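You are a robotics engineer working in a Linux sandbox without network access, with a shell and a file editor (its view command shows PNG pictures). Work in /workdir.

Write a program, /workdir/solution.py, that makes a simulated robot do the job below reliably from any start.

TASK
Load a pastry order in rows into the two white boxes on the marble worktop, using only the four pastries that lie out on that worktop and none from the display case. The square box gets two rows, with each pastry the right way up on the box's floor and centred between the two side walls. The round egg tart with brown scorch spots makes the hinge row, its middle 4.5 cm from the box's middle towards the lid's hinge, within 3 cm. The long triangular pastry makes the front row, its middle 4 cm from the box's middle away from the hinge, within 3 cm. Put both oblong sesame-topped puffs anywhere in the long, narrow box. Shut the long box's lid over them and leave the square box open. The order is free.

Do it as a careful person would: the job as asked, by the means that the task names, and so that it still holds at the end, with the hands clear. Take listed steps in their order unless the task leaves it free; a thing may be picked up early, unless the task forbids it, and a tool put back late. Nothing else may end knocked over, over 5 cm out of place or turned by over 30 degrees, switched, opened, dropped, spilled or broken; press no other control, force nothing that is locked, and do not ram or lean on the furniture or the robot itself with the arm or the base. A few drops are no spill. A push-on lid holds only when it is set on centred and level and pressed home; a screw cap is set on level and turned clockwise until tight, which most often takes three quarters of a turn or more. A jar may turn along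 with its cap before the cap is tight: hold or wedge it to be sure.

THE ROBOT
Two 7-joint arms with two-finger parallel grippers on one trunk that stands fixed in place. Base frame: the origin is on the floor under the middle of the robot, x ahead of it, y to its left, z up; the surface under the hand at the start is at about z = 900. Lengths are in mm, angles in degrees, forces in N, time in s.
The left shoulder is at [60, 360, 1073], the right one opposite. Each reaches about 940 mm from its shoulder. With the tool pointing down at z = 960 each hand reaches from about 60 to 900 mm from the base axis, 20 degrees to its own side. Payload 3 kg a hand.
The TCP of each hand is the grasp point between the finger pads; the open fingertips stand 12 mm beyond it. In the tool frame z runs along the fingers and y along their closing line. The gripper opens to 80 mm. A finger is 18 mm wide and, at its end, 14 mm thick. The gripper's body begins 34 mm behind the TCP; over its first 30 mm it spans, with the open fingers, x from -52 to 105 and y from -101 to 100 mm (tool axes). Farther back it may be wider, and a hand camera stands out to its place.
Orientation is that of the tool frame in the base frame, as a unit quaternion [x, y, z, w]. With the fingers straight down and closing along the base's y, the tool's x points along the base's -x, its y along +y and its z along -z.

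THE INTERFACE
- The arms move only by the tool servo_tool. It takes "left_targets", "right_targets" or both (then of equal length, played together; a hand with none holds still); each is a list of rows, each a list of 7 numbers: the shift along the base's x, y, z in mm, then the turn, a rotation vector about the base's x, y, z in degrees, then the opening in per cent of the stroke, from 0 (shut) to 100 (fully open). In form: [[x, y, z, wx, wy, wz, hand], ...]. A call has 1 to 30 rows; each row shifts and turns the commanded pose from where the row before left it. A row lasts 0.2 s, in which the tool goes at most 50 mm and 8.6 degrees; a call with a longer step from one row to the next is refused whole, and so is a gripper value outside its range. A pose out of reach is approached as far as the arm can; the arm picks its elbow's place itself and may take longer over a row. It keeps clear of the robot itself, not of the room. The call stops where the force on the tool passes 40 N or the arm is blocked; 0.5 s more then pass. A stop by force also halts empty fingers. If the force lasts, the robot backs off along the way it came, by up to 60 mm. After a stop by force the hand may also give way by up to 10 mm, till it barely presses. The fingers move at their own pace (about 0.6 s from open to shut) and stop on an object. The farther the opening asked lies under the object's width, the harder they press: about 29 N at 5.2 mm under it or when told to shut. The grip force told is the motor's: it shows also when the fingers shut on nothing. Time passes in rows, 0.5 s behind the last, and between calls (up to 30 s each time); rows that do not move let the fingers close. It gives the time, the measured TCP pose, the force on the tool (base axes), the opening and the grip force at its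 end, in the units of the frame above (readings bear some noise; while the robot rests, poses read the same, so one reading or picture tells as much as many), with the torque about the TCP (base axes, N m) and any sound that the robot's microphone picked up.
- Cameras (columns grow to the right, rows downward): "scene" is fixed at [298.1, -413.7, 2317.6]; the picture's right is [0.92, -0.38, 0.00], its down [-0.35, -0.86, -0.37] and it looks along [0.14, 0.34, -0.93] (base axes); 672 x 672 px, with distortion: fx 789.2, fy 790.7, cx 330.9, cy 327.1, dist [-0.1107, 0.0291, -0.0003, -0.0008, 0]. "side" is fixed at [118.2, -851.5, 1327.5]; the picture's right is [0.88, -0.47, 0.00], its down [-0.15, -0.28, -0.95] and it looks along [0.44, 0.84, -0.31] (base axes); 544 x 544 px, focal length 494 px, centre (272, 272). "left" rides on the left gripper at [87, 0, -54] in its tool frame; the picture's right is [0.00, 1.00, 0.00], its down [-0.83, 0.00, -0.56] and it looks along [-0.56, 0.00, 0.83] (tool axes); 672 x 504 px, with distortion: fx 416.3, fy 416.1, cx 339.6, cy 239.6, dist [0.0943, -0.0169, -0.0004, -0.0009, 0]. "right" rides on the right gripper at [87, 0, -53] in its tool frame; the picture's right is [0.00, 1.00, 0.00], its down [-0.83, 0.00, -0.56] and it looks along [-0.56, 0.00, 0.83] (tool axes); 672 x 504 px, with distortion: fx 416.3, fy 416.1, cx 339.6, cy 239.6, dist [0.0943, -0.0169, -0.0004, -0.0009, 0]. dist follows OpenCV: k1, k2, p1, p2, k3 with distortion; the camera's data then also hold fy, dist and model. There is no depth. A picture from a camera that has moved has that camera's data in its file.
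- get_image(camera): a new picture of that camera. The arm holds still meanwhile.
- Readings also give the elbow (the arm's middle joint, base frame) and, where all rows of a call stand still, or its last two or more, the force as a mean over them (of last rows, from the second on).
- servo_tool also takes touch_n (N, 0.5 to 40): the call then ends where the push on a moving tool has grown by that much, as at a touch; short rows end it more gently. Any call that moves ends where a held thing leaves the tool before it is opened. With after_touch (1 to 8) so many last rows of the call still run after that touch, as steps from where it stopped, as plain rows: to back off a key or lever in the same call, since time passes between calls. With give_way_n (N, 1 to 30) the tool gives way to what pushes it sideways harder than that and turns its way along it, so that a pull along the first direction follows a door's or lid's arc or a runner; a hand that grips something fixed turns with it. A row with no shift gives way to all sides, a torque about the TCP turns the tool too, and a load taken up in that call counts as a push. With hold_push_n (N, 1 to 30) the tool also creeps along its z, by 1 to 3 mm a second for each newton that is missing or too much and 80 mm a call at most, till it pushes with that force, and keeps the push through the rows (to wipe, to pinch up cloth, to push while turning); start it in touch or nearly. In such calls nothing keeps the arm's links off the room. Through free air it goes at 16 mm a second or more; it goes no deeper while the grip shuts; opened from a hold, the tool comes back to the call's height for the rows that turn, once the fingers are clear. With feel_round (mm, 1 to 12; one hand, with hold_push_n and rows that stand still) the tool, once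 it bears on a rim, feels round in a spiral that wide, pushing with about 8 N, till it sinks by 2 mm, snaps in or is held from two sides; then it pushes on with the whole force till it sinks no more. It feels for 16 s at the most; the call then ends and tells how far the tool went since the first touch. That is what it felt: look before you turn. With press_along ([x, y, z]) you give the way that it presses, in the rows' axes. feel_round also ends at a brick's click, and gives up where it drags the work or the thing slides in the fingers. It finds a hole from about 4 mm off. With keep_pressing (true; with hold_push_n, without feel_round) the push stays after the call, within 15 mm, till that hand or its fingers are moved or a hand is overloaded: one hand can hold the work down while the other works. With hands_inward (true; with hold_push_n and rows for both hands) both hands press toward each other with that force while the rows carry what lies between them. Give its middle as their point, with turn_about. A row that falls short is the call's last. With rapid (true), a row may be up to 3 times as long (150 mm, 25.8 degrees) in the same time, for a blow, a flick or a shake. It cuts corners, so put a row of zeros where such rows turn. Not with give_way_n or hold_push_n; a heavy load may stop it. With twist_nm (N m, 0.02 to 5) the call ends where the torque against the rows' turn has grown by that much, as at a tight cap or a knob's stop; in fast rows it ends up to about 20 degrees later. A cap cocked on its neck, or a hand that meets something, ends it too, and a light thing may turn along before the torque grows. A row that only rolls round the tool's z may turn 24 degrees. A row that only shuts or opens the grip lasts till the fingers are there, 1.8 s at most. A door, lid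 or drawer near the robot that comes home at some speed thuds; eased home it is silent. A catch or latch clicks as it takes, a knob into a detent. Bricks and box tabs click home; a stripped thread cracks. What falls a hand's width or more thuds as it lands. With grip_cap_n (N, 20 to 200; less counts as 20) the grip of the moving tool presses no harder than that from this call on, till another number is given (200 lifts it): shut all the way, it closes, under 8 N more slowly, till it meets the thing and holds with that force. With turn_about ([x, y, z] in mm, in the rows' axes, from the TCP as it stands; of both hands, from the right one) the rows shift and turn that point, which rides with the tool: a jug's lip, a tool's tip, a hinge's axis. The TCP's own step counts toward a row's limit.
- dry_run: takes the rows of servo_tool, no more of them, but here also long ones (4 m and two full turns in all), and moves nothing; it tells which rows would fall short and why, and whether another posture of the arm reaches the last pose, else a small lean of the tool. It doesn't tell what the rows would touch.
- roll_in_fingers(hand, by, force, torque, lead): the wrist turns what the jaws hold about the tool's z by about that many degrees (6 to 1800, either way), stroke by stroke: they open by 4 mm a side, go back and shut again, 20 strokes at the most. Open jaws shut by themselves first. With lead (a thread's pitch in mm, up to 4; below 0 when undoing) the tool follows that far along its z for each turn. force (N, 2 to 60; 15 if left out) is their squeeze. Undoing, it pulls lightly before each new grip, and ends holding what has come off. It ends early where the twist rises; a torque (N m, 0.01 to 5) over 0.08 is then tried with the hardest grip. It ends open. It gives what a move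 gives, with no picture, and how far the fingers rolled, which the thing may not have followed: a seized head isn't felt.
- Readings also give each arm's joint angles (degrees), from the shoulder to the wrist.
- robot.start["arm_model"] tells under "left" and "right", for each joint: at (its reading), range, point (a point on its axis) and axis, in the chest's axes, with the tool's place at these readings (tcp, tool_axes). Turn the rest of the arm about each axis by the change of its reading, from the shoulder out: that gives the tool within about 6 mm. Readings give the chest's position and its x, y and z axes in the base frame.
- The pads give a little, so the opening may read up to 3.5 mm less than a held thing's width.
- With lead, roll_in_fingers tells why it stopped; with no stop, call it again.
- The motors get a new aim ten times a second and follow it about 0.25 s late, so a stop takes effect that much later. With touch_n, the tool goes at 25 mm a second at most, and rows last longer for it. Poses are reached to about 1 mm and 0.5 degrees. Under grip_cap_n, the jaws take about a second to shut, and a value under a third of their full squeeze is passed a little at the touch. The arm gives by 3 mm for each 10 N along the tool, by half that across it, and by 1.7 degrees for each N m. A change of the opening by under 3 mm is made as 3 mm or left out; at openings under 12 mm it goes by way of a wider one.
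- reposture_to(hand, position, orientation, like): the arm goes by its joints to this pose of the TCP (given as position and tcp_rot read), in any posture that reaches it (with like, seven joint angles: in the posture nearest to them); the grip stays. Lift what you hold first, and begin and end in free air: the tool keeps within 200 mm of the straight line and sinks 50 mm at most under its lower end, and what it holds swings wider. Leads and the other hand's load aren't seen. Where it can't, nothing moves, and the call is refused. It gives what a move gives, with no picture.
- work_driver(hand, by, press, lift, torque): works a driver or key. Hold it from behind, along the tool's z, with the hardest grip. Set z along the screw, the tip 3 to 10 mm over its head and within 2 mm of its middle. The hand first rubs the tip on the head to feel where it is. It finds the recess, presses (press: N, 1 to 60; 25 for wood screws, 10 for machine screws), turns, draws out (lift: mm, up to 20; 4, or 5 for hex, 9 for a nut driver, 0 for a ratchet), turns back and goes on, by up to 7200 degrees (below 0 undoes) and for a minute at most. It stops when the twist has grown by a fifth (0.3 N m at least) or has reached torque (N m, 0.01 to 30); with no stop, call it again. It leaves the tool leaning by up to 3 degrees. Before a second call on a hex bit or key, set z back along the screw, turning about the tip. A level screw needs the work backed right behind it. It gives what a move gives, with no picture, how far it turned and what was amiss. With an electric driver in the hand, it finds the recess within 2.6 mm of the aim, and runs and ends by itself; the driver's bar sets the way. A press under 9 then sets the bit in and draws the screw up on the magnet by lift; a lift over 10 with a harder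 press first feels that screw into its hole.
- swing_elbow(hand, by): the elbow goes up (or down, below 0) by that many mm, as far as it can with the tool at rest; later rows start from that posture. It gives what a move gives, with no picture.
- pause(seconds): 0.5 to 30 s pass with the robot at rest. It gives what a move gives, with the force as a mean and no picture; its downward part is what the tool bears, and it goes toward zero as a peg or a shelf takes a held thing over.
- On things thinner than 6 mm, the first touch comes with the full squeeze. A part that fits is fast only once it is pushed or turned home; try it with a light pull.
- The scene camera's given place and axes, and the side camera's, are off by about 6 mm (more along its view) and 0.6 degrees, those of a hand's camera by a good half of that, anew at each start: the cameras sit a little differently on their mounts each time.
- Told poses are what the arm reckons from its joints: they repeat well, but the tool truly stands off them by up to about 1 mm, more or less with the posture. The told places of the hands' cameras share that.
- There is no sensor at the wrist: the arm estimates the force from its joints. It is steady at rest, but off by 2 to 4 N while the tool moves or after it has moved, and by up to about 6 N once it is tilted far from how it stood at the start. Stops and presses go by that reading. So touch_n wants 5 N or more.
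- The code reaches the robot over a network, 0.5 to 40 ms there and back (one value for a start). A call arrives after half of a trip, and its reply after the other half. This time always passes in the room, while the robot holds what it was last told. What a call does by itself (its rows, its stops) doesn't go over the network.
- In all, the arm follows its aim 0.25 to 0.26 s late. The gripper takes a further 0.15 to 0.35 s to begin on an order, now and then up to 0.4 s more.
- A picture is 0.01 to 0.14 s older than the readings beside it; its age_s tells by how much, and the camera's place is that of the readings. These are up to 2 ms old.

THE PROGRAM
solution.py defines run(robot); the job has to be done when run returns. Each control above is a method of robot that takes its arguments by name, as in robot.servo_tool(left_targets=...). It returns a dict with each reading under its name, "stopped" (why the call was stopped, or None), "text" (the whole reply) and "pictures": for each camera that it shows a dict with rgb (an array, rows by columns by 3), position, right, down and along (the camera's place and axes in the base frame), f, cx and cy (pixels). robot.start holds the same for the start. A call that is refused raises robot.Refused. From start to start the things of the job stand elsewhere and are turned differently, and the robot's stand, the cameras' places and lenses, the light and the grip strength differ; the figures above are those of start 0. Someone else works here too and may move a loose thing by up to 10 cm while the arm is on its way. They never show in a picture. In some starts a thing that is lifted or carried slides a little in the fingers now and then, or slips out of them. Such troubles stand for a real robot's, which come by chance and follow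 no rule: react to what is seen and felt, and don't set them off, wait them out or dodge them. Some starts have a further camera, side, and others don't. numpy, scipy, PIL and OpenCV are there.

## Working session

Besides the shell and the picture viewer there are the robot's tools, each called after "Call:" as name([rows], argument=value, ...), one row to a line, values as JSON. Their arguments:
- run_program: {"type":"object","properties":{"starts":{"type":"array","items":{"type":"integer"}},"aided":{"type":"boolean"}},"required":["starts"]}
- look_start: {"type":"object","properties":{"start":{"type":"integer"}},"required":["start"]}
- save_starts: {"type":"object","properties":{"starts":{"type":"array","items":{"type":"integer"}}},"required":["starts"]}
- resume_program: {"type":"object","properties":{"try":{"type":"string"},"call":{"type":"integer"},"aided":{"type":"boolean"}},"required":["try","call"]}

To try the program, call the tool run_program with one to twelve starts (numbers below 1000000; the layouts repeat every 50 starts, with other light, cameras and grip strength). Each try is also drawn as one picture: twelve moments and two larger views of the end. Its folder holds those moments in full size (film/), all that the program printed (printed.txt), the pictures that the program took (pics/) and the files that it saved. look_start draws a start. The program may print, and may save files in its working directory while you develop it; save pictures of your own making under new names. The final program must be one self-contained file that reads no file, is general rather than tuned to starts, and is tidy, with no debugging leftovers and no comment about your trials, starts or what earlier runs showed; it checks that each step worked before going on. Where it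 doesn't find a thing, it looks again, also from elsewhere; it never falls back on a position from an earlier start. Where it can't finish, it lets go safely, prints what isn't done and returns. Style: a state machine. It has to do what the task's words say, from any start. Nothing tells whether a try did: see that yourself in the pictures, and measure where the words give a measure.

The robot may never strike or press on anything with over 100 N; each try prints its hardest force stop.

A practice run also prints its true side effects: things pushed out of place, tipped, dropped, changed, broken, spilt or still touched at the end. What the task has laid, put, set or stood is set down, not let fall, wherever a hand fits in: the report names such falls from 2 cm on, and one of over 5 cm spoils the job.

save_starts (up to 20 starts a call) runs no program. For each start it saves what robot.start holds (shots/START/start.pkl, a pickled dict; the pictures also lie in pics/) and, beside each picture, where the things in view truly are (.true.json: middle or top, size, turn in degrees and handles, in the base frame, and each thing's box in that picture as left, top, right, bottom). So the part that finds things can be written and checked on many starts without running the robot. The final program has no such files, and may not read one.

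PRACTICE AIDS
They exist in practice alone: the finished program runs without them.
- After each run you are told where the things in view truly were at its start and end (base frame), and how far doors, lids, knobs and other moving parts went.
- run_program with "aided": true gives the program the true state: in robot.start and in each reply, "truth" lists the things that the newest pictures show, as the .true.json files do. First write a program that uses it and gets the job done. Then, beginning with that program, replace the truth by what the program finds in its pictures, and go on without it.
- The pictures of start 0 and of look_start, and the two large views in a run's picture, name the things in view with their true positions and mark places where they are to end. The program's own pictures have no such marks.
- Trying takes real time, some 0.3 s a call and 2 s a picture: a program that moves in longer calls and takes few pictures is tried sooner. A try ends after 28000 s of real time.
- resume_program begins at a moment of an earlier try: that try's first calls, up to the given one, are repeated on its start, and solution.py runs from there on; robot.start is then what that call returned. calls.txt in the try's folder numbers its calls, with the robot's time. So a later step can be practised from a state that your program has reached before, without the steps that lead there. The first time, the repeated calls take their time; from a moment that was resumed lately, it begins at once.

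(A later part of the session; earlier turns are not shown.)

```bash
cd /workdir; cat dev/mk; cat dev/wrap*.py 2>/dev/null | head -150; ls dev
```

```text
#!/bin/sh
# usage: dev/mk ["python overrides"]  -> solution.py with dev wrapper ; dev/mk final -> clean
cd /workdir
if [ "$1" = final ]; then cat src/*.py > solution.py; else cat src/*.py dev/wrap.py > solution.py; printf 'QUICK=USE_TRUTH=False\nEXTRA_LOOKS=()\n%s\n' "$1" >> solution.py; fi
python dev/lint.py; cd /tmp && python -c "exec(open('/workdir/solution.py').read())" && echo built


# ================= dev wrapper
import builtins as _b,pickle as _pk,time as _t,traceback as _tb,sys as _sys
np.set_printoptions(precision=1,suppress=True,linewidth=200)
_log=open('out.txt','w')
def print(*a,**k): _b.print(*a,**k,file=_log,flush=True)
_D=dict(state='',views=[],truth=None,job=None,t=0)
_N={SESAME:'sesame pork puff',TART:'portuguese egg tart',TRIANGLE:'curry puff','square box':'four-tart box','long box':'long puff box'}
for _k in(SESAME,TART,TRIANGLE): _N[_k.upturned]=_N[_k]
def _true(key,near):
    T=[t for t in (_D['truth'] or []) if t['name']==_N[key]]
    if not T: return None
    t=min(T,key=lambda t:math.dist(t.get('centre',t.get('top'))[:2],near[:2]))
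    c=t.get('centre',t.get('top'));return np.array([c[0],c[1],t['yaw'],c[2],t.get('tilt',0)],float)
def _err(key,place):
    t=_true(key,place)
    if t is None: return '?'
    e=place-t[:3];e[2]=0 if key is TART else wrap(e[2],180 if key is SESAME else 360);return f'err {e} z {t[3]:.0f} tilt {t[4]:.0f}'
def _patch(cls,name):
    old=getattr(cls,name)
    def deco(f):
        setattr(cls,name,lambda self,*a,**k:f(old,self,*a,**k))
    return deco
@_patch(Arm,'look')
def _(old,self):
    r=self.robot.get_image(camera=self.hand);p=r['pictures'][self.hand];_D['truth']=r.get('truth')
    q={k:v for k,v in p.items() if k!='rgb'}
    _D['views'].append(dict(n=_D['n'],hand=self.hand,pic=q,tcp=self.tcp,axes=self.axes,gap=self.gap,mount=self.mount,truth=_D['truth'],tag=_D['state']))
    return View(p,self.tcp,self.axes,self.gap,self.mount)
@_patch(Arm,'note')
def _(old,self,reply):
    old(self,reply);self.reply=reply;_D['t']=reply['time_s']
    if reply.get('stopped'): print('    STOP',reply['stopped'][:90])
    if 'ound:' in reply.get('text','') or 'thud' in reply.get('text',''): print('    SOUND',[l for l in reply['text'].split('\n') if 'ound' in l or 'thud' in l])
@_patch(Arm,'follow')
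def _(old,self,goal,*a,**k):
    r=old(self,goal,*a,**k);e=self.pose-goal
    print(f"    >{_D['n']} {self.hand[0]} {np.round(goal).astype(int).tolist()} off {norm(e[:3]):.1f} {norm(e[3:]):.1f} el {norm(self.chain(self.solve(self.pose[None])[0])[2][0,3]-self.reply[self.hand+'_elbow']):.0f} F {np.array(self.reply[self.hand+'_ft_force'])} gap {self.gap} sq {self.squeeze}")
    if EXTRA_LOOKS and _D['state'] in EXTRA_LOOKS and _D['truth'] is not None and a[0]<60:
        self.look();print('      truth',[(t['name'][:6],t.get('centre'),t.get('yaw',t.get('now')),t.get('tilt')) for t in _D['truth'] if 'centre' in t and math.dist(t['centre'][:2],self.tcp[:2])<110])
    return r
@_patch(Arm,'swing')
def _(old,self,*poses):
    t=_D['t'];old(self,*poses);e=self.pose-poses[-1]
    if _D['state'] not in('survey','measure'): print(f"    ~{_D['n']} {self.hand[0]} {np.round(poses[-1]).astype(int).tolist()} n {len(poses)} top {max(p[2] for p in poses):.0f} off {norm(e[:3]):.1f} {norm(e[3:]):.1f} {_D['t']-t:.0f}s gap {self.gap} sq {self.squeeze}")
@_patch(Job,'survey')
def _(old,self):
    if not QUICK or self.top.pastries: return old(self)
    T=self.robot.start['truth'];_D['truth']=T
    for b in self.top.boxes: b.place=_true(b.name,[0,0])[:3]
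    for arm in self.arms:
        V=arm.pan([arm.lookout(a) for a in(-15,15,45)]);arm.mount[0]=camera_shift(V);arm.mount[1]=camera_turn(V)
    self.top.pastries=[Pastry(k,np.array([*t['centre'][:2],t['yaw']],float)) for k in(SESAME,TART,TRIANGLE) for t in T if t['name']==_N[k]]
    w=self.top;a=wrap(w.pastries[-1].place[2]+90,180);w.find_wall=lambda v:(a,(w.feet@heading(a)).min()+560);w.chart([]);del w.find_wall;return State.CHOOSE
@_patch(Job,'sight')
def _(old,self,pastry,view,*a,**k):
    r=old(self,pastry,view,*a,**k)
    rt=max([s.rate(pastry.form,np.r_[pastry.place[:2],TABLE][None],spin(UP,pastry.place[2])[None])[0] for s in silhouettes(view,self.top.boxes) if len(s.rays)]+[0])
    print(f"  sight #{_D['n']}",pastry.shape.name[:3],r,f'{rt:.2f}',pastry.place,_err(pastry.shape,pastry.place),'UPTURNED'*(pastry.form is not pastry.shape))
    t=_true(pastry.shape,pastry.place)
    if USE_TRUTH and t is not None and math.dist(t[:2],pastry.place[:2])<40:
        pastry.place=np.r_[t[:2],pastry.place[2]+(0 if pastry.shape is TART else wrap(t[2]-pastry.place[2],pastry.shape.symmetry))];r=True
    return r
@_patch(Load,'track')
def _(old,self,view,*a,**k):
    r=old(self,view,*a,**k);c=view.tcp+view.axes@(self.origin+self.axes@(self.shape.size[2]/2*UP));A=view.axes@self.axes
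    print(f"  track #{_D['n']}",r,f"{_D['climb']:.2f} z {c[2]:.0f} tilt {np.degrees(np.arccos(min(1,A[2,2]))):.0f}",_err(self.shape,np.r_[c[:2],bearing(A[:,0])]))
    return r
@_patch(Job,'measure_box')
def _(old,self,box,*a,**k):
    b=box.place.copy();r=old(self,box,*a,**k)
    print(f"  box #{_D['n']}",box.name,f"{_D['climb']:.2f}",box.place,'lid',box.lid,'changed',box.place-b,_err(box.name,box.place),[t['now'] for t in _D['truth'] or [] if t['name']==_N[box.name]+' lid']);return r
_climb=climb
def climb(*a):
    r=_climb(*a);_D['climb']=r[1];_D['best']=r[0];return r
@_patch(Job,'confirm_box')
def _(old,self,box,view,*a):
    b=box.place.copy();r=old(self,box,view,*a);print(f"  in_place #{_D['n']}",r,f"{_D['climb']:.2f}",_D['best']-b,_err(box.name,box.place));return r
@_patch(Box,'raised_lid')
def _(old,self,*a):
    r=old(self,*a);print(f"  open #{_D['n']}",r);return r
@_patch(Box,'lowered_lid')
def _(old,self,views):
    r=old(self,views);print(f"  lid #{_D['n']}",r,[t['now'] for t in _D['truth'] or [] if t['name']==_N[self.name]+' lid'],_err(self.name,self.place));return r
@_patch(Arm,'wedge')
def _(old,self,z):
    _D['fz']=[];r=old(self,z);print(f"    sink #{_D['n']}",r,self.tcp[2],self.gap,self.squeeze,'peak',round(max(_D['fz'])-_D['fz'][0],1));return r
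@_patch(Arm,'step_down')
def _(old,self,s):
    f=_D.setdefault('fz',[]);f+=[self.support]*(not f);old(self,s);f.append(self.support)
@_patch(Arm,'pinch')
def _(old,self):
    r=old(self);print(f"  pinch {r:.2f} gap",self.gap);return r
def _state(name):
    @_patch(Job,name)
    def _(old,self):
        _D['state']=name;t0=_t.process_time();print(name.upper(),f"call {_D['n']} t={_D['t']:.0f}")
        try: r=old(self)
        except Trouble: raise
        except Exception: print(_tb.format_exc());raise
        if name=='choose' and r is State.APPROACH:
            m=self.move;print('  move',m.pastry.shape.name,'boxed' if m.boxed else m.grip.means.name,m.pick.arm.hand,m.pick.hold,f'cost {m.pick.cost:.1f} {m.put.cost:.1f}',m.pastry.place,'->',m.put.place,f'cpu {_t.process_time()-t0:.0f}')
        if name in('survey','measure'): print('  found',[(p.shape.name[:3],p.place.round().tolist()) for p in self.top.pastries],[b.place for b in self.top.boxes],len(self.top.clutter),[(a.mount[0],np.degrees(a.mount[1])) for a in self.arms],f'cpu {_t.process_time()-t0:.0f}')
        return r
for _s in State:
    if hasattr(Job,_s.name.lower()): _state(_s.name.lower())
class _Count:
    def __init__(s,r): s._r=r;s.start=r.start;s.Refused=r.Refused;_D['n']=0
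    def __getattr__(s,n):
        def f(**k):
            _D['n']+=1
            try: return getattr(s._r,n)(**k)
            except s.Refused: _D['n']-=REFUSED_UNCOUNTED;raise
        return f
REFUSED_UNCOUNTED=0
_run=run
def run(robot):
    try: _run(_Count(robot))
    except Exception: print(_tb.format_exc());_b.print('EXCEPTION')
    finally:
        print('END calls',_D['n'],'t',_D['t'],'cpu',_t.process_time(),'MB',__import__('resource').getrusage(0).ru_maxrss//1000);_pk.dump(_D['views'],open('views.pkl','wb'))
cam.py
env.py
g1.py
g2.py
g3.py
g4.py
g5.py
g6.py
kin.py
layouts.py
lg
lint.py
list.py
logs.py
m1.png
m2.png
mk
mkroutes.py
mktracks.py
mont.py
ortho.py
pad.py
plans.py
quiet.py
rep.py
rq.py
see.py
sub.py
t_align.py
t_chart.py
t_confirm.py
t_crash.py
t_crash2.py
t_lid.py
t_route.py
t_sight.py
t_track.py
t_up.py
tilts.py
topview.py
tune.py
tune2.py
wrap.py
x1.py
x10.py
x2.py
x3.py
x4.py
x5.py
x6.py
x7.py
x8.py
x9.py
xf.py
xg.py
xlib.py
xr.py
xs
```

```bash
cd /workdir; for d in 040_start14 040_start23 048_start32 048_start34; do echo "== $d"; ls -la --time-style=full-iso runs/$d | cut -c25-; cat runs/$d/out.txt | cut -c1-400; cat runs/$d/printed.txt; done; ls runs/048_start33/pics | head -70 | grep png| tr '\n' ' '; head -30 runs/048_start33/out.txt | cut -c1-200; grep -h END runs/04[0-8]*/out.txt
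```

```text
== 040_start14

nt  4096 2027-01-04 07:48:24.564148820 +0000 .
nt  4096 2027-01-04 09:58:57.589450110 +0000 ..
nt  4096 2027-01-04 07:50:23.960153856 +0000 .link
nt    18 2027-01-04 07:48:24.656148824 +0000 out.txt
nt  4096 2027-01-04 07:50:18.314228408 +0000 pics
nt     0 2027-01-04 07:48:24.237505654 +0000 printed.txt
nt 96692 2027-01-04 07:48:23.914854313 +0000 solution.py
SURVEY call 0 t=0
== 040_start23

nt  4096 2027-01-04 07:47:20.328146111 +0000 .
nt  4096 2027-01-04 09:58:57.589450110 +0000 ..
nt  4096 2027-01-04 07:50:27.738713849 +0000 .link
nt   603 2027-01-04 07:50:28.244154037 +0000 out.txt
nt  4096 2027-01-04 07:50:27.738083978 +0000 pics
nt     0 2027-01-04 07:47:20.102184741 +0000 printed.txt
nt 96692 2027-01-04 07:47:19.798271563 +0000 solution.py
SURVEY call 0 t=0
  found [('egg', [444.0, 165.0, -4.0]), ('ses', [418.0, -228.0, 93.0]), ('tri', [469.0, 332.0, 272.0]), ('ses', [447.0, -383.0, 141.0])] [array([590.6,  -2.8, 296.4]), array([ 632.5, -218.8,   21.8])] 1726 [(array([-2.3,  0. ,  0.6]), array([-0.1, -0.3, -0.2])), (array([ 0.2, -3.4,  1.1]), array([ 0.1,  0.4, -0. ]))] cpu 20
MEASURE call 60 t=83
  box #75 square box 0.55 [591.4  -2.6 296.4] lid 115 changed [0.7 0.2 0. ] err [ 1.4 -0.6  0.4] z 901 tilt 0 [115.0]
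  box #89 long box 0.53 [ 631.7 -217.4   21.7] lid 98 changed [-0.8  1.4 -0.1] err [ 0.7  0.6 -0.3] z 901 tilt 0 [98.0]
== 048_start32

nt    4096 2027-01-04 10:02:51.124489054 +0000 .
nt    4096 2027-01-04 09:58:57.589450110 +0000 ..
nt    1927 1970-01-01 00:00:00.000000000 +0000 calls.txt
nt    4096 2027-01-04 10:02:50.080489010 +0000 film
nt 1196749 1970-01-01 00:00:00.000000000 +0000 film.png
nt     479 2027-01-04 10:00:49.864483940 +0000 out.txt
nt    4096 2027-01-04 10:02:32.400488265 +0000 pics
nt       0 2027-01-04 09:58:02.549703102 +0000 printed.txt
nt   97878 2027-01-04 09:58:01.232521900 +0000 solution.py
SURVEY call 0 t=0
  found [('ses', [420.0, 152.0, -34.0]), ('ses', [490.0, -154.0, 112.0]), ('tri', [494.0, 469.0, 269.0]), ('egg', [656.0, 447.0, 3.0])] [array([600.5, 263.4, 350.5]), array([625.8, -35.8, 110.3])] 1520 [(array([-4. , -2.9, -1.7]), array([ 0. , -0.3,  0.6])), (array([-1.6,  2.2, -4.4]), array([0.1, 0.3, 0.2]))] cpu 21
MEASURE call 57 t=85
  box #72 square box 0.54 [600.2 263.3 350.6] lid 115 changed [-0.2 -0.1  0.1] err [ 0.2 -0.7  0.6] z 901 tilt 0 [115.0]
== 048_start34

nt    4096 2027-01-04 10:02:18.148487663 +0000 .
nt    4096 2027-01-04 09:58:57.589450110 +0000 ..
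nt    1455 1970-01-01 00:00:00.000000000 +0000 calls.txt
nt    4096 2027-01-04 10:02:17.548487638 +0000 film
nt 1170940 1970-01-01 00:00:00.000000000 +0000 film.png
nt     366 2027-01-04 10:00:38.676483468 +0000 out.txt
nt    4096 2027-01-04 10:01:00.580484392 +0000 pics
nt       0 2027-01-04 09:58:03.175876910 +0000 printed.txt
nt   97878 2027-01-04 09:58:02.903765736 +0000 solution.py
SURVEY call 0 t=0
  found [('ses', [455.0, -162.0, 185.0]), ('egg', [652.0, 527.0, -6.0]), ('ses', [505.0, -312.0, 209.0]), ('tri', [519.0, 275.0, 266.0])] [array([731.3, 117.8, 118.3]), array([ 722.3, -239.1,  265.8])] 1479 [(array([ 2.1, -1.1, -2.3]), array([-0.2, -0.2,  0.1])), (array([-2.3,  4.3, -0.6]), array([-0.3, -0.1, -0.2]))] cpu 25
MEASURE call 67 t=95
000_left.png 000_right.png 000_scene.png 000_side.png 009_left.png 012_left.png 016_left.png 019_left.png 023_left.png 029_right.png 032_right.png 036_right.png 039_right.png 043_right.png 049_left.png 052_left.png 056_left.png 063_right.png 066_right.png 070_right.png 081_left.png 086_left.png 092_left.png 097_left.png 104_left.png 118_right.png 125_right.png 127_right.png 153_right.png 155_right.png 158_right.png 161_right.png 164_right.png 167_right.png 183_right.png SURVEY call 0 t=0
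  found [('ses', [415.0, -228.0, 35.0]), ('egg', [640.0, 479.0, -5.0]), ('tri', [415.0, 369.0, 271.0]), ('ses', [473.0, -435.0, 198.0])] [array([569.2,  78. , 104.7]), array([ 600. , -207.7,  336.4])]
MEASURE call 60 t=86
  box #75 square box 0.55 [569.5  78.2 104.8] lid 115 changed [0.3 0.2 0.1] err [ 1.5 -0.8 -0.2] z 901 tilt 0 [115.0]
  box #98 long box 0.52 [ 599.5 -207.9  336.6] lid 98 changed [-0.6 -0.2  0.2] err [1.5 0.1 0.6] z 901 tilt 0 [98.0]
  found [('ses', [415.0, -228.0, 35.0]), ('ses', [472.0, -436.0, 18.0]), ('egg', [640.0, 479.0, -5.0]), ('tri', [415.0, 369.0, 271.0])] [array([569.5,  78.2, 104.8]), array([ 599.5, -207.9,  336.6])] 
CHOOSE call 98 t=158
  move sesame puff boxed right (-13, 0) cost 0.2 7.8 [ 472.5 -435.8   17.7] -> [ 565.5 -193.2  426.6] cpu 8
APPROACH call 98 t=158
    ~101 r [464, -439, 989, 18, -13, 0] n 2 top 1071 off 0.6 0.3 18s gap 80.1 sq 0.1
  sight #104 ses True 0.99 [ 473.7 -434.5   16.1] err [ 2.7 -0.5  0.1] z 919 tilt 0 
    >105 r [474, -434, 950, 16, -13, 0] off 0.9 0.2 el 1 F [-0.7  0.3  0.1] gap 51.9 sq 0.2
  sight #106 ses True 1.19 [ 474.6 -434.1   15.6] err [ 3.6 -0.1 -0.4] z 919 tilt 0 
    >107 r [475, -434, 950, 16, -13, 0] off 1.0 0.2 el 1 F [-0.6 -0.1  0.2] gap 51.9 sq 0.0
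GRIP call 107 t=181
    >108 r [475, -434, 920, 16, -13, 0] off 1.0 0.2 el 0 F [-0.7 -0.7  2.1] gap 51.9 sq 0.1
    >111 r [475, -434, 947, 16, -13, 0] off 1.1 0.2 el 1 F [-0.8  0.1 -1.5] gap 47.1 sq 0.0
    sink #125 True 920.0 42.9 1.4 peak 4.5
  pinch 1.34 gap 42.6
CARRY call 130 t=202
    >131 r [475, -434, 936, 16, -13, 0] off 0.4 0.2 el 0 F [-0.3  1.5 -1.6] gap 42.9 sq 2.1
  track #132 True 0.96 z 936 tilt 0 err [2.7 1.5 1.2] z 936 tilt 0
    >133 r [466, -436, 989, 16, -13, 0] off 1.4 0.2 el 1 F [-0.3  0.3 -3.1] gap 42.9 sq 1.9
  track #134 True 0.91 z 989 tilt 1 err [2.6 0.9 1.2] z 988 tilt 0
    ~136 r [516, -315, 1002, 41, -13, 0] n 1 top 1002 off 0.4 0.2 3s gap 42.6 sq 1.4
  track #137 True 0.90 z 1002 tilt 1 err [1.1 2.9 1.3] z 1001 tilt 0
    ~139 r [566, -193, 1015, 67, -13, 0] n 1 top 1015 off 1.3 0.3 3s gap 42.9 sq 1.6
SET_DOWN call 139 t=210
  track #140 True 0.88 z 1015 tilt 1 err [1.  3.3 1.4] z 1015 tilt 0
  in_place #140 True 0.51 [-0.6  1.   0. ] err [0.9 1.1 0.6] z 901 tilt 0
END calls 437 t 602.4 cpu 139.124223771 MB 461
END calls 480 t 720.4 cpu 171.209114628 MB 479
END calls 431 t 608.3 cpu 114.721812653 MB 487
END calls 454 t 664.2 cpu 160.149806733 MB 448
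END calls 480 t 676.9 cpu 137.093110171 MB 476
END calls 469 t 634.8 cpu 136.232484247 MB 489
END calls 380 t 575.7 cpu 126.116342639 MB 474
END calls 708 t 1014.4 cpu 162.088264583 MB 477
END calls 2 t 490.9 cpu 2.570426253 MB 153
END calls 414 t 902.6 cpu 2.276798263 MB 122
END calls 575 t 1067.4 cpu 4.546127358 MB 147
END calls 1 t 0 cpu 0.407181397 MB 114
END calls 1 t 0 cpu 0.358761251 MB 114
END calls 435 t 551.6 cpu 62.739629747 MB 507
END calls 457 t 583.2 cpu 63.082704292 MB 515
END calls 652 t 832.2 cpu 114.57133898 MB 498
END calls 9 t 611.3 cpu 0.736134755 MB 115
END calls 431 t 547.4 cpu 76.481116529 MB 480
END calls 423 t 545.4 cpu 73.238031476 MB 457
END calls 502 t 645.4 cpu 92.853217985 MB 482
END calls 481 t 600.3 cpu 71.302650396 MB 468
END calls 443 t 552.5 cpu 72.660381715 MB 474
END calls 432 t 545.8 cpu 67.912706716 MB 477
END calls 494 t 630.0 cpu 71.41634139 MB 462
END calls 457 t 574.2 cpu 70.223562005 MB 483
END calls 449 t 582.5 cpu 81.426513523 MB 492
```

```bash
cd /workdir; dev/mk ''; ls runs | sed 's/.*start//' | sort -n | uniq -c | awk '{printf "%s(%s) ",$2,$1}'
```

```text
undefined {'col', 'trouble', 'tocsr'} unused set() long []
built
0(14) 1(2) 2(5) 3(1) 4(9) 5(1) 6(3) 7(3) 8(2) 9(2) 10(3) 11(11) 12(5) 13(2) 14(1) 15(5) 16(1) 17(4) 18(2) 19(2) 20(3) 21(1) 22(5) 23(1) 24(3) 25(2) 26(7) 27(1) 28(1) 29(1) 30(2) 31(2) 32(2) 33(1) 34(3) 35(3) 36(3) 37(2) 38(1) 39(2) 50(2) 100(2) 
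```

Call:
run_program(starts=[14,23,32,34,12,2,51,53,55,57], aided=true)

```text
start 14: the program ran to its end; ended at 589 s after 467 calls; force stops 0; side effects: none; picture: runs/049_start14/film.png
truly, at the start (base frame, mm): portuguese egg tart middle [763.0, 402.0, 915.0], turned 177.0 degrees; four-tart box top [699.0, 138.0, 901.0], turned -6.0 degrees; curry puff middle [546.0, 481.0, 918.0], turned -93.0 degrees; sesame pork puff middle [491.0, -207.0, 919.0], turned 180.0 degrees; sesame pork puff middle [548.0, -334.0, 919.0], turned -72.0 degrees; long puff box lid middle [685.0, -158.0, 1008.0], turned to 98.0 degrees (shut 0.0, open 115.0); four-tart box lid middle [712.0, 268.0, 1038.0], turned to 115.0 degrees (shut 0.0, open 115.0); four-tart box middle [699.0, 138.0, 925.0], turned -6.0 degrees; long puff box middle [724.0, -200.0, 926.0], turned 43.0 degrees; tongs middle [617.0, -454.0, 915.0], turned -3.0 degrees
truly, at the end (base frame, mm): portuguese egg tart middle [703.0, 183.0, 919.0], turned -5.0 degrees; four-tart box top [699.0, 138.0, 901.0], turned -6.0 degrees; curry puff middle [699.0, 99.0, 922.0], turned -4.0 degrees; sesame pork puff middle [748.0, -175.0, 923.0], turned -48.0 degrees; sesame pork puff middle [697.0, -224.0, 923.0], turned -49.0 degrees; long puff box lid middle [728.0, -203.0, 952.0], turned to -0.0 degrees (shut 0.0, open 115.0)
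truly, parts that move: long puff box lid turns from 0 (shut) to 115 (open) degrees: 98 at the start, -0 to 98 on the way, -0 at the end; four-tart box lid turns from 0 (shut) to 115 (open) degrees: 115 at the start, 115 to 115 on the way, 115 at the end

start 23: the program ran to its end; ended at 542 s after 433 calls; force stops 0; side effects: none; picture: runs/049_start23/film.png
truly, at the start (base frame, mm): portuguese egg tart middle [444.0, 165.0, 915.0], turned 177.0 degrees; four-tart box top [590.0, -2.0, 901.0], turned -64.0 degrees; curry puff middle [470.0, 332.0, 918.0], turned -88.0 degrees; sesame pork puff middle [419.0, -229.0, 919.0], turned 94.0 degrees; long puff box top [631.0, -218.0, 901.0], turned 22.0 degrees; sesame pork puff middle [448.0, -384.0, 919.0], turned 140.0 degrees; long puff box lid middle [610.0, -165.0, 1008.0], turned to 98.0 degrees (shut 0.0, open 115.0); four-tart box lid middle [707.0, 56.0, 1038.0], turned to 115.0 degrees (shut 0.0, open 115.0); four-tart box middle [590.0, -2.0, 925.0], turned -64.0 degrees; long puff box middle [631.0, -218.0, 926.0], turned 22.0 degrees; tongs middle [613.0, -515.0, 915.0], turned 2.0 degrees
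truly, at the end (base frame, mm): portuguese egg tart middle [629.0, 19.0, 919.0], turned 127.0 degrees; four-tart box top [590.0, -2.0, 901.0], turned -64.0 degrees; curry puff middle [559.0, -24.0, 922.0], turned -58.0 degrees; sesame pork puff middle [597.0, -233.0, 923.0], turned 111.0 degrees; long puff box top [631.0, -218.0, 901.0], turned 22.0 degrees; sesame pork puff middle [665.0, -201.0, 923.0], turned -70.0 degrees; long puff box lid middle [634.0, -223.0, 952.0], turned to -0.0 degrees (shut 0.0, open 115.0)
truly, parts that move: long puff box lid turns from 0 (shut) to 115 (open) degrees: 98 at the start, -0 to 98 on the way, -0 at the end; four-tart box lid turns from 0 (shut) to 115 (open) degrees: 115 at the start, 115 to 115 on the way, 115 at the end

start 32: the program ran to its end; ended at 686 s after 533 calls; force stops 0; side effects: none; picture: runs/049_start32/film.png
truly, at the start (base frame, mm): portuguese egg tart middle [655.0, 447.0, 915.0], turned -80.0 degrees; four-tart box top [600.0, 264.0, 901.0], turned -10.0 degrees; curry puff middle [495.0, 469.0, 918.0], turned -91.0 degrees; sesame pork puff middle [420.0, 151.0, 919.0], turned -36.0 degrees; long puff box top [625.0, -36.0, 901.0], turned 110.0 degrees; sesame pork puff middle [491.0, -156.0, 919.0], turned 111.0 degrees; long puff box lid middle [571.0, -56.0, 1008.0], turned to 98.0 degrees (shut 0.0, open 115.0); four-tart box lid middle [621.0, 393.0, 1038.0], turned to 115.0 degrees (shut 0.0, open 115.0); four-tart box middle [600.0, 264.0, 925.0], turned -10.0 degrees; long puff box middle [625.0, -36.0, 926.0], turned 110.0 degrees; tongs middle [566.0, -304.0, 915.0], turned -1.0 degrees; tea bag sachet middle [678.0, 647.0, 910.0], turned -91.0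 degrees
truly, at the end (base frame, mm): portuguese egg tart middle [608.0, 308.0, 919.0], turned 24.0 degrees; four-tart box top [600.0, 264.0, 901.0], turned -10.0 degrees; curry puff middle [593.0, 223.0, 922.0], turned 171.0 degrees; sesame pork puff middle [640.0, -72.0, 923.0], turned -160.0 degrees; sesame pork puff middle [614.0, 0.0, 923.0], turned -164.0 degrees; long puff box lid middle [631.0, -34.0, 952.0], turned to -0.0 degrees (shut 0.0, open 115.0)
truly, parts that move: long puff box lid turns from 0 (shut) to 115 (open) degrees: 98 at the start, -0 to 98 on the way, -0 at the end; four-tart box lid turns from 0 (shut) to 115 (open) degrees: 115 at the start, 115 to 115 on the way, 115 at the end

start 34: the program ran to its end; ended at 569 s after 442 calls; force stops 0; side effects: none; picture: runs/049_start34/film.png
truly, at the start (base frame, mm): portuguese egg tart middle [651.0, 527.0, 915.0], turned -148.0 degrees; four-tart box top [730.0, 119.0, 901.0], turned 119.0 degrees; curry puff middle [520.0, 275.0, 918.0], turned -94.0 degrees; sesame pork puff middle [457.0, -162.0, 919.0], turned -174.0 degrees; long puff box top [722.0, -240.0, 901.0], turned -94.0 degrees; sesame pork puff middle [506.0, -312.0, 919.0], turned -152.0 degrees; long puff box lid middle [779.0, -244.0, 1008.0], turned to 98.0 degrees (shut 0.0, open 115.0); four-tart box lid middle [615.0, 56.0, 1038.0], turned to 115.0 degrees (shut 0.0, open 115.0); four-tart box middle [730.0, 119.0, 925.0], turned 119.0 degrees; long puff box middle [722.0, -240.0, 926.0], turned -94.0 degrees; tongs middle [661.0, -461.0, 915.0], turned -4.0 degrees
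truly, at the end (base frame, mm): portuguese egg tart middle [691.0, 95.0, 919.0], turned 77.0 degrees; four-tart box top [730.0, 119.0, 901.0], turned 119.0 degrees; curry puff middle [760.0, 132.0, 922.0], turned -62.0 degrees; sesame pork puff middle [727.0, -205.0, 923.0], turned 176.0 degrees; long puff box top [723.0, -239.0, 901.0], turned -95.0 degrees; sesame pork puff middle [721.0, -278.0, 923.0], turned 174.0 degrees; long puff box lid middle [717.0, -239.0, 952.0], turned to -0.0 degrees (shut 0.0, open 115.0)
truly, parts that move: long puff box lid turns from 0 (shut) to 115 (open) degrees: 98 at the start, -0 to 98 on the way, -0 at the end; four-tart box lid turns from 0 (shut) to 115 (open) degrees: 115 at the start, 115 to 115 on the way, 115 at the end

start 12: the program ran to its end; ended at 623 s after 498 calls; force stops 0; side effects: none; picture: runs/049_start12/film.png
truly, at the start (base frame, mm): portuguese egg tart middle [711.0, 519.0, 915.0], turned 149.0 degrees; four-tart box top [600.0, 154.0, 901.0], turned 92.0 degrees; curry puff middle [517.0, 401.0, 918.0], turned -91.0 degrees; sesame pork puff middle [492.0, -27.0, 919.0], turned -76.0 degrees; sesame pork puff middle [463.0, -183.0, 919.0], turned -6.0 degrees; long puff box lid middle [606.0, -168.0, 1008.0], turned to 98.0 degrees (shut 0.0, open 115.0); four-tart box lid middle [469.0, 149.0, 1038.0], turned to 115.0 degrees (shut 0.0, open 115.0); long puff box middle [638.0, -216.0, 926.0], turned 34.0 degrees; tongs middle [597.0, -373.0, 915.0], turned -1.0 degrees; four-tart box middle [600.0, 154.0, 925.0], turned 92.0 degrees
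truly, at the end (base frame, mm): portuguese egg tart middle [556.0, 152.0, 919.0], turned -76.0 degrees; four-tart box top [600.0, 154.0, 901.0], turned 92.0 degrees; curry puff middle [637.0, 153.0, 922.0], turned -88.0 degrees; sesame pork puff middle [605.0, -234.0, 926.0], turned -57.0 degrees; sesame pork puff middle [670.0, -196.0, 923.0], turned 123.0 degrees; long puff box lid middle [641.0, -219.0, 952.0], turned to -0.0 degrees (shut 0.0, open 115.0)
truly, parts that move: long puff box lid turns from 0 (shut) to 115 (open) degrees: 98 at the start, -0 to 98 on the way, -0 at the end; four-tart box lid turns from 0 (shut) to 115 (open) degrees: 115 at the start, 115 to 115 on the way, 115 at the end

start 2: the program ran to its end; ended at 977 s after 699 calls; force stops 0; side effects: puff box was pushed out of place; pork puff was dropped, not set down; sesame pork puff was let fall 83 cm into its place; picture: runs/049_start2/film.png
truly, at the start (base frame, mm): portuguese egg tart middle [644.0, 502.0, 915.0], turned 82.0 degrees; four-tart box top [664.0, 340.0, 901.0], turned -176.0 degrees; curry puff middle [479.0, 437.0, 918.0], turned -88.0 degrees; sesame pork puff middle [489.0, 169.0, 919.0], turned 143.0 degrees; long puff box top [707.0, 51.0, 901.0], turned 120.0 degrees; sesame pork puff middle [554.0, -131.0, 919.0], turned -52.0 degrees; long puff box lid middle [657.0, 22.0, 1008.0], turned to 98.0 degrees (shut 0.0, open 115.0); four-tart box lid middle [674.0, 209.0, 1038.0], turned to 115.0 degrees (shut 0.0, open 115.0); four-tart box middle [664.0, 340.0, 925.0], turned -176.0 degrees; long puff box middle [707.0, 51.0, 926.0], turned 120.0 degrees
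truly, at the end (base frame, mm): portuguese egg tart middle [644.0, 502.0, 915.0], turned 82.0 degrees; four-tart box top [664.0, 340.0, 901.0], turned -176.0 degrees; curry puff middle [479.0, 437.0, 918.0], turned -88.0 degrees; sesame pork puff middle [810.0, 73.0, 919.0], turned -129.0 degrees; sesame pork puff middle [491.0, -116.0, 137.0], turned -105.0 degrees; long puff box lid middle [849.0, 126.0, 1005.0], turned to 70.0 degrees (shut 0.0, open 115.0)
truly, parts that move: long puff box lid turns from 0 (shut) to 115 (open) degrees: 98 at the start, 70 to 98 on the way, 70 at the end; four-tart box lid turns from 0 (shut) to 115 (open) degrees: 115 at the start, 115 to 115 on the way, 115 at the end

start 51: the program ran to its end; ended at 644 s after 521 calls; force stops 0; side effects: none; picture: runs/049_start51/film.png
truly, at the start (base frame, mm): portuguese egg tart middle [656.0, 402.0, 915.0], turned -17.0 degrees; four-tart box top [580.0, 166.0, 901.0], turned 53.0 degrees; curry puff middle [542.0, 428.0, 918.0], turned -89.0 degrees; sesame pork puff middle [436.0, -43.0, 919.0], turned 50.0 degrees; long puff box top [640.0, -162.0, 901.0], turned 104.0 degrees; sesame pork puff middle [423.0, -236.0, 919.0], turned -42.0 degrees; long puff box lid middle [584.0, -176.0, 1008.0], turned to 98.0 degrees (shut 0.0, open 115.0); four-tart box lid middle [476.0, 245.0, 1038.0], turned to 115.0 degrees (shut 0.0, open 115.0); long puff box middle [640.0, -162.0, 926.0], turned 104.0 degrees; tongs middle [579.0, -360.0, 915.0], turned 1.0 degrees; four-tart box middle [580.0, 166.0, 925.0], turned 53.0 degrees
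truly, at the end (base frame, mm): portuguese egg tart middle [542.0, 193.0, 919.0], turned -128.0 degrees; four-tart box top [581.0, 166.0, 901.0], turned 53.0 degrees; curry puff middle [611.0, 140.0, 922.0], turned -127.0 degrees; sesame pork puff middle [650.0, -195.0, 923.0], turned -166.0 degrees; sesame pork puff middle [633.0, -127.0, 923.0], turned -167.0 degrees; long puff box lid middle [646.0, -161.0, 952.0], turned to -0.0 degrees (shut 0.0, open 115.0)
truly, parts that move: long puff box lid turns from 0 (shut) to 115 (open) degrees: 98 at the start, -0 to 98 on the way, -0 at the end; four-tart box lid turns from 0 (shut) to 115 (open) degrees: 115 at the start, 115 to 115 on the way, 115 at the end

start 53: the program ran to its end; ended at 585 s after 456 calls; force stops 0; side effects: none; picture: runs/049_start53/film.png
truly, at the start (base frame, mm): portuguese egg tart middle [711.0, 570.0, 915.0], turned -173.0 degrees; four-tart box top [691.0, 407.0, 901.0], turned -90.0 degrees; curry puff middle [538.0, 551.0, 918.0], turned -89.0 degrees; sesame pork puff middle [469.0, 2.0, 919.0], turned 56.0 degrees; long puff box top [715.0, -79.0, 901.0], turned 72.0 degrees; sesame pork puff middle [610.0, -232.0, 919.0], turned -5.0 degrees; long puff box lid middle [660.0, -61.0, 1008.0], turned to 98.0 degrees (shut 0.0, open 115.0); long puff box middle [715.0, -79.0, 926.0], turned 72.0 degrees; tongs middle [694.0, -376.0, 915.0], turned 1.0 degrees; four-tart box middle [691.0, 407.0, 925.0], turned -90.0 degrees; four-tart box lid middle [822.0, 406.0, 1038.0], turned to 115.0 degrees (shut 0.0, open 115.0)
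truly, at the end (base frame, mm): portuguese egg tart middle [729.0, 404.0, 919.0], turned 101.0 degrees; four-tart box top [691.0, 407.0, 901.0], turned -90.0 degrees; curry puff middle [654.0, 401.0, 922.0], turned -90.0 degrees; sesame pork puff middle [729.0, -43.0, 923.0], turned 162.0 degrees; long puff box top [716.0, -79.0, 901.0], turned 72.0 degrees; sesame pork puff middle [707.0, -116.0, 923.0], turned 160.0 degrees; long puff box lid middle [721.0, -81.0, 952.0], turned to -0.0 degrees (shut 0.0, open 115.0)
truly, parts that move: long puff box lid turns from 0 (shut) to 115 (open) degrees: 98 at the start, -0 to 98 on the way, -0 at the end; four-tart box lid turns from 0 (shut) to 115 (open) degrees: 115 at the start, 115 to 115 on the way, 115 at the end

start 55: the program ran to its end; ended at 553 s after 431 calls; force stops 0; side effects: none; picture: runs/049_start55/film.png
truly, at the start (base frame, mm): portuguese egg tart middle [740.0, 377.0, 915.0], turned -92.0 degrees; four-tart box top [598.0, 235.0, 901.0], turned 76.0 degrees; curry puff middle [593.0, 563.0, 918.0], turned -97.0 degrees; sesame pork puff middle [523.0, -211.0, 919.0], turned 124.0 degrees; long puff box top [629.0, 14.0, 901.0], turned -176.0 degrees; sesame pork puff middle [634.0, -249.0, 919.0], turned -47.0 degrees; long puff box lid middle [633.0, -43.0, 1008.0], turned to 98.0 degrees (shut 0.0, open 115.0); four-tart box lid middle [471.0, 266.0, 1038.0], turned to 115.0 degrees (shut 0.0, open 115.0); four-tart box middle [598.0, 235.0, 925.0], turned 76.0 degrees; long puff box middle [629.0, 14.0, 926.0], turned -176.0 degrees; tongs middle [541.0, -348.0, 915.0], turned -7.0 degrees; tea bag sachet middle [761.0, 648.0, 910.0], turned -97.0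 degrees
truly, at the end (base frame, mm): portuguese egg tart middle [554.0, 245.0, 919.0], turned 170.0 degrees; four-tart box top [598.0, 235.0, 901.0], turned 76.0 degrees; curry puff middle [636.0, 225.0, 922.0], turned -104.0 degrees; sesame pork puff middle [593.0, 9.0, 923.0], turned 93.0 degrees; sesame pork puff middle [667.0, 16.0, 923.0], turned -86.0 degrees; long puff box lid middle [628.0, 18.0, 952.0], turned to -0.0 degrees (shut 0.0, open 115.0)
truly, parts that move: long puff box lid turns from 0 (shut) to 115 (open) degrees: 98 at the start, -0 to 98 on the way, -0 at the end; four-tart box lid turns from 0 (shut) to 115 (open) degrees: 115 at the start, 115 to 115 on the way, 115 at the end

start 57: the program ran to its end; ended at 543 s after 430 calls; force stops 0; side effects: none; picture: runs/049_start57/film.png
truly, at the start (base frame, mm): portuguese egg tart middle [676.0, 324.0, 915.0], turned 170.0 degrees; four-tart box top [666.0, 105.0, 901.0], turned -113.0 degrees; curry puff middle [483.0, 436.0, 918.0], turned -92.0 degrees; sesame pork puff middle [462.0, -9.0, 919.0], turned -158.0 degrees; long puff box top [671.0, -258.0, 901.0], turned -92.0 degrees; sesame pork puff middle [546.0, -386.0, 919.0], turned 85.0 degrees; long puff box lid middle [729.0, -260.0, 1008.0], turned to 98.0 degrees (shut 0.0, open 115.0); long puff box middle [671.0, -258.0, 926.0], turned -92.0 degrees; four-tart box lid middle [786.0, 55.0, 1038.0], turned to 115.0 degrees (shut 0.0, open 115.0); four-tart box middle [666.0, 105.0, 925.0], turned -113.0 degrees; tongs middle [619.0, -482.0, 915.0], turned -2.0 degrees
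truly, at the end (base frame, mm): portuguese egg tart middle [706.0, 88.0, 919.0], turned -150.0 degrees; four-tart box top [666.0, 105.0, 901.0], turned -113.0 degrees; curry puff middle [629.0, 114.0, 922.0], turned -110.0 degrees; sesame pork puff middle [672.0, -297.0, 923.0], turned 178.0 degrees; sesame pork puff middle [671.0, -220.0, 923.0], turned -3.0 degrees; long puff box lid middle [666.0, -258.0, 952.0], turned to -0.0 degrees (shut 0.0, open 115.0)
truly, parts that move: long puff box lid turns from 0 (shut) to 115 (open) degrees: 98 at the start, -0 to 98 on the way, -0 at the end; four-tart box lid turns from 0 (shut) to 115 (open) degrees: 115 at the start, 115 to 115 on the way, 115 at the end
```

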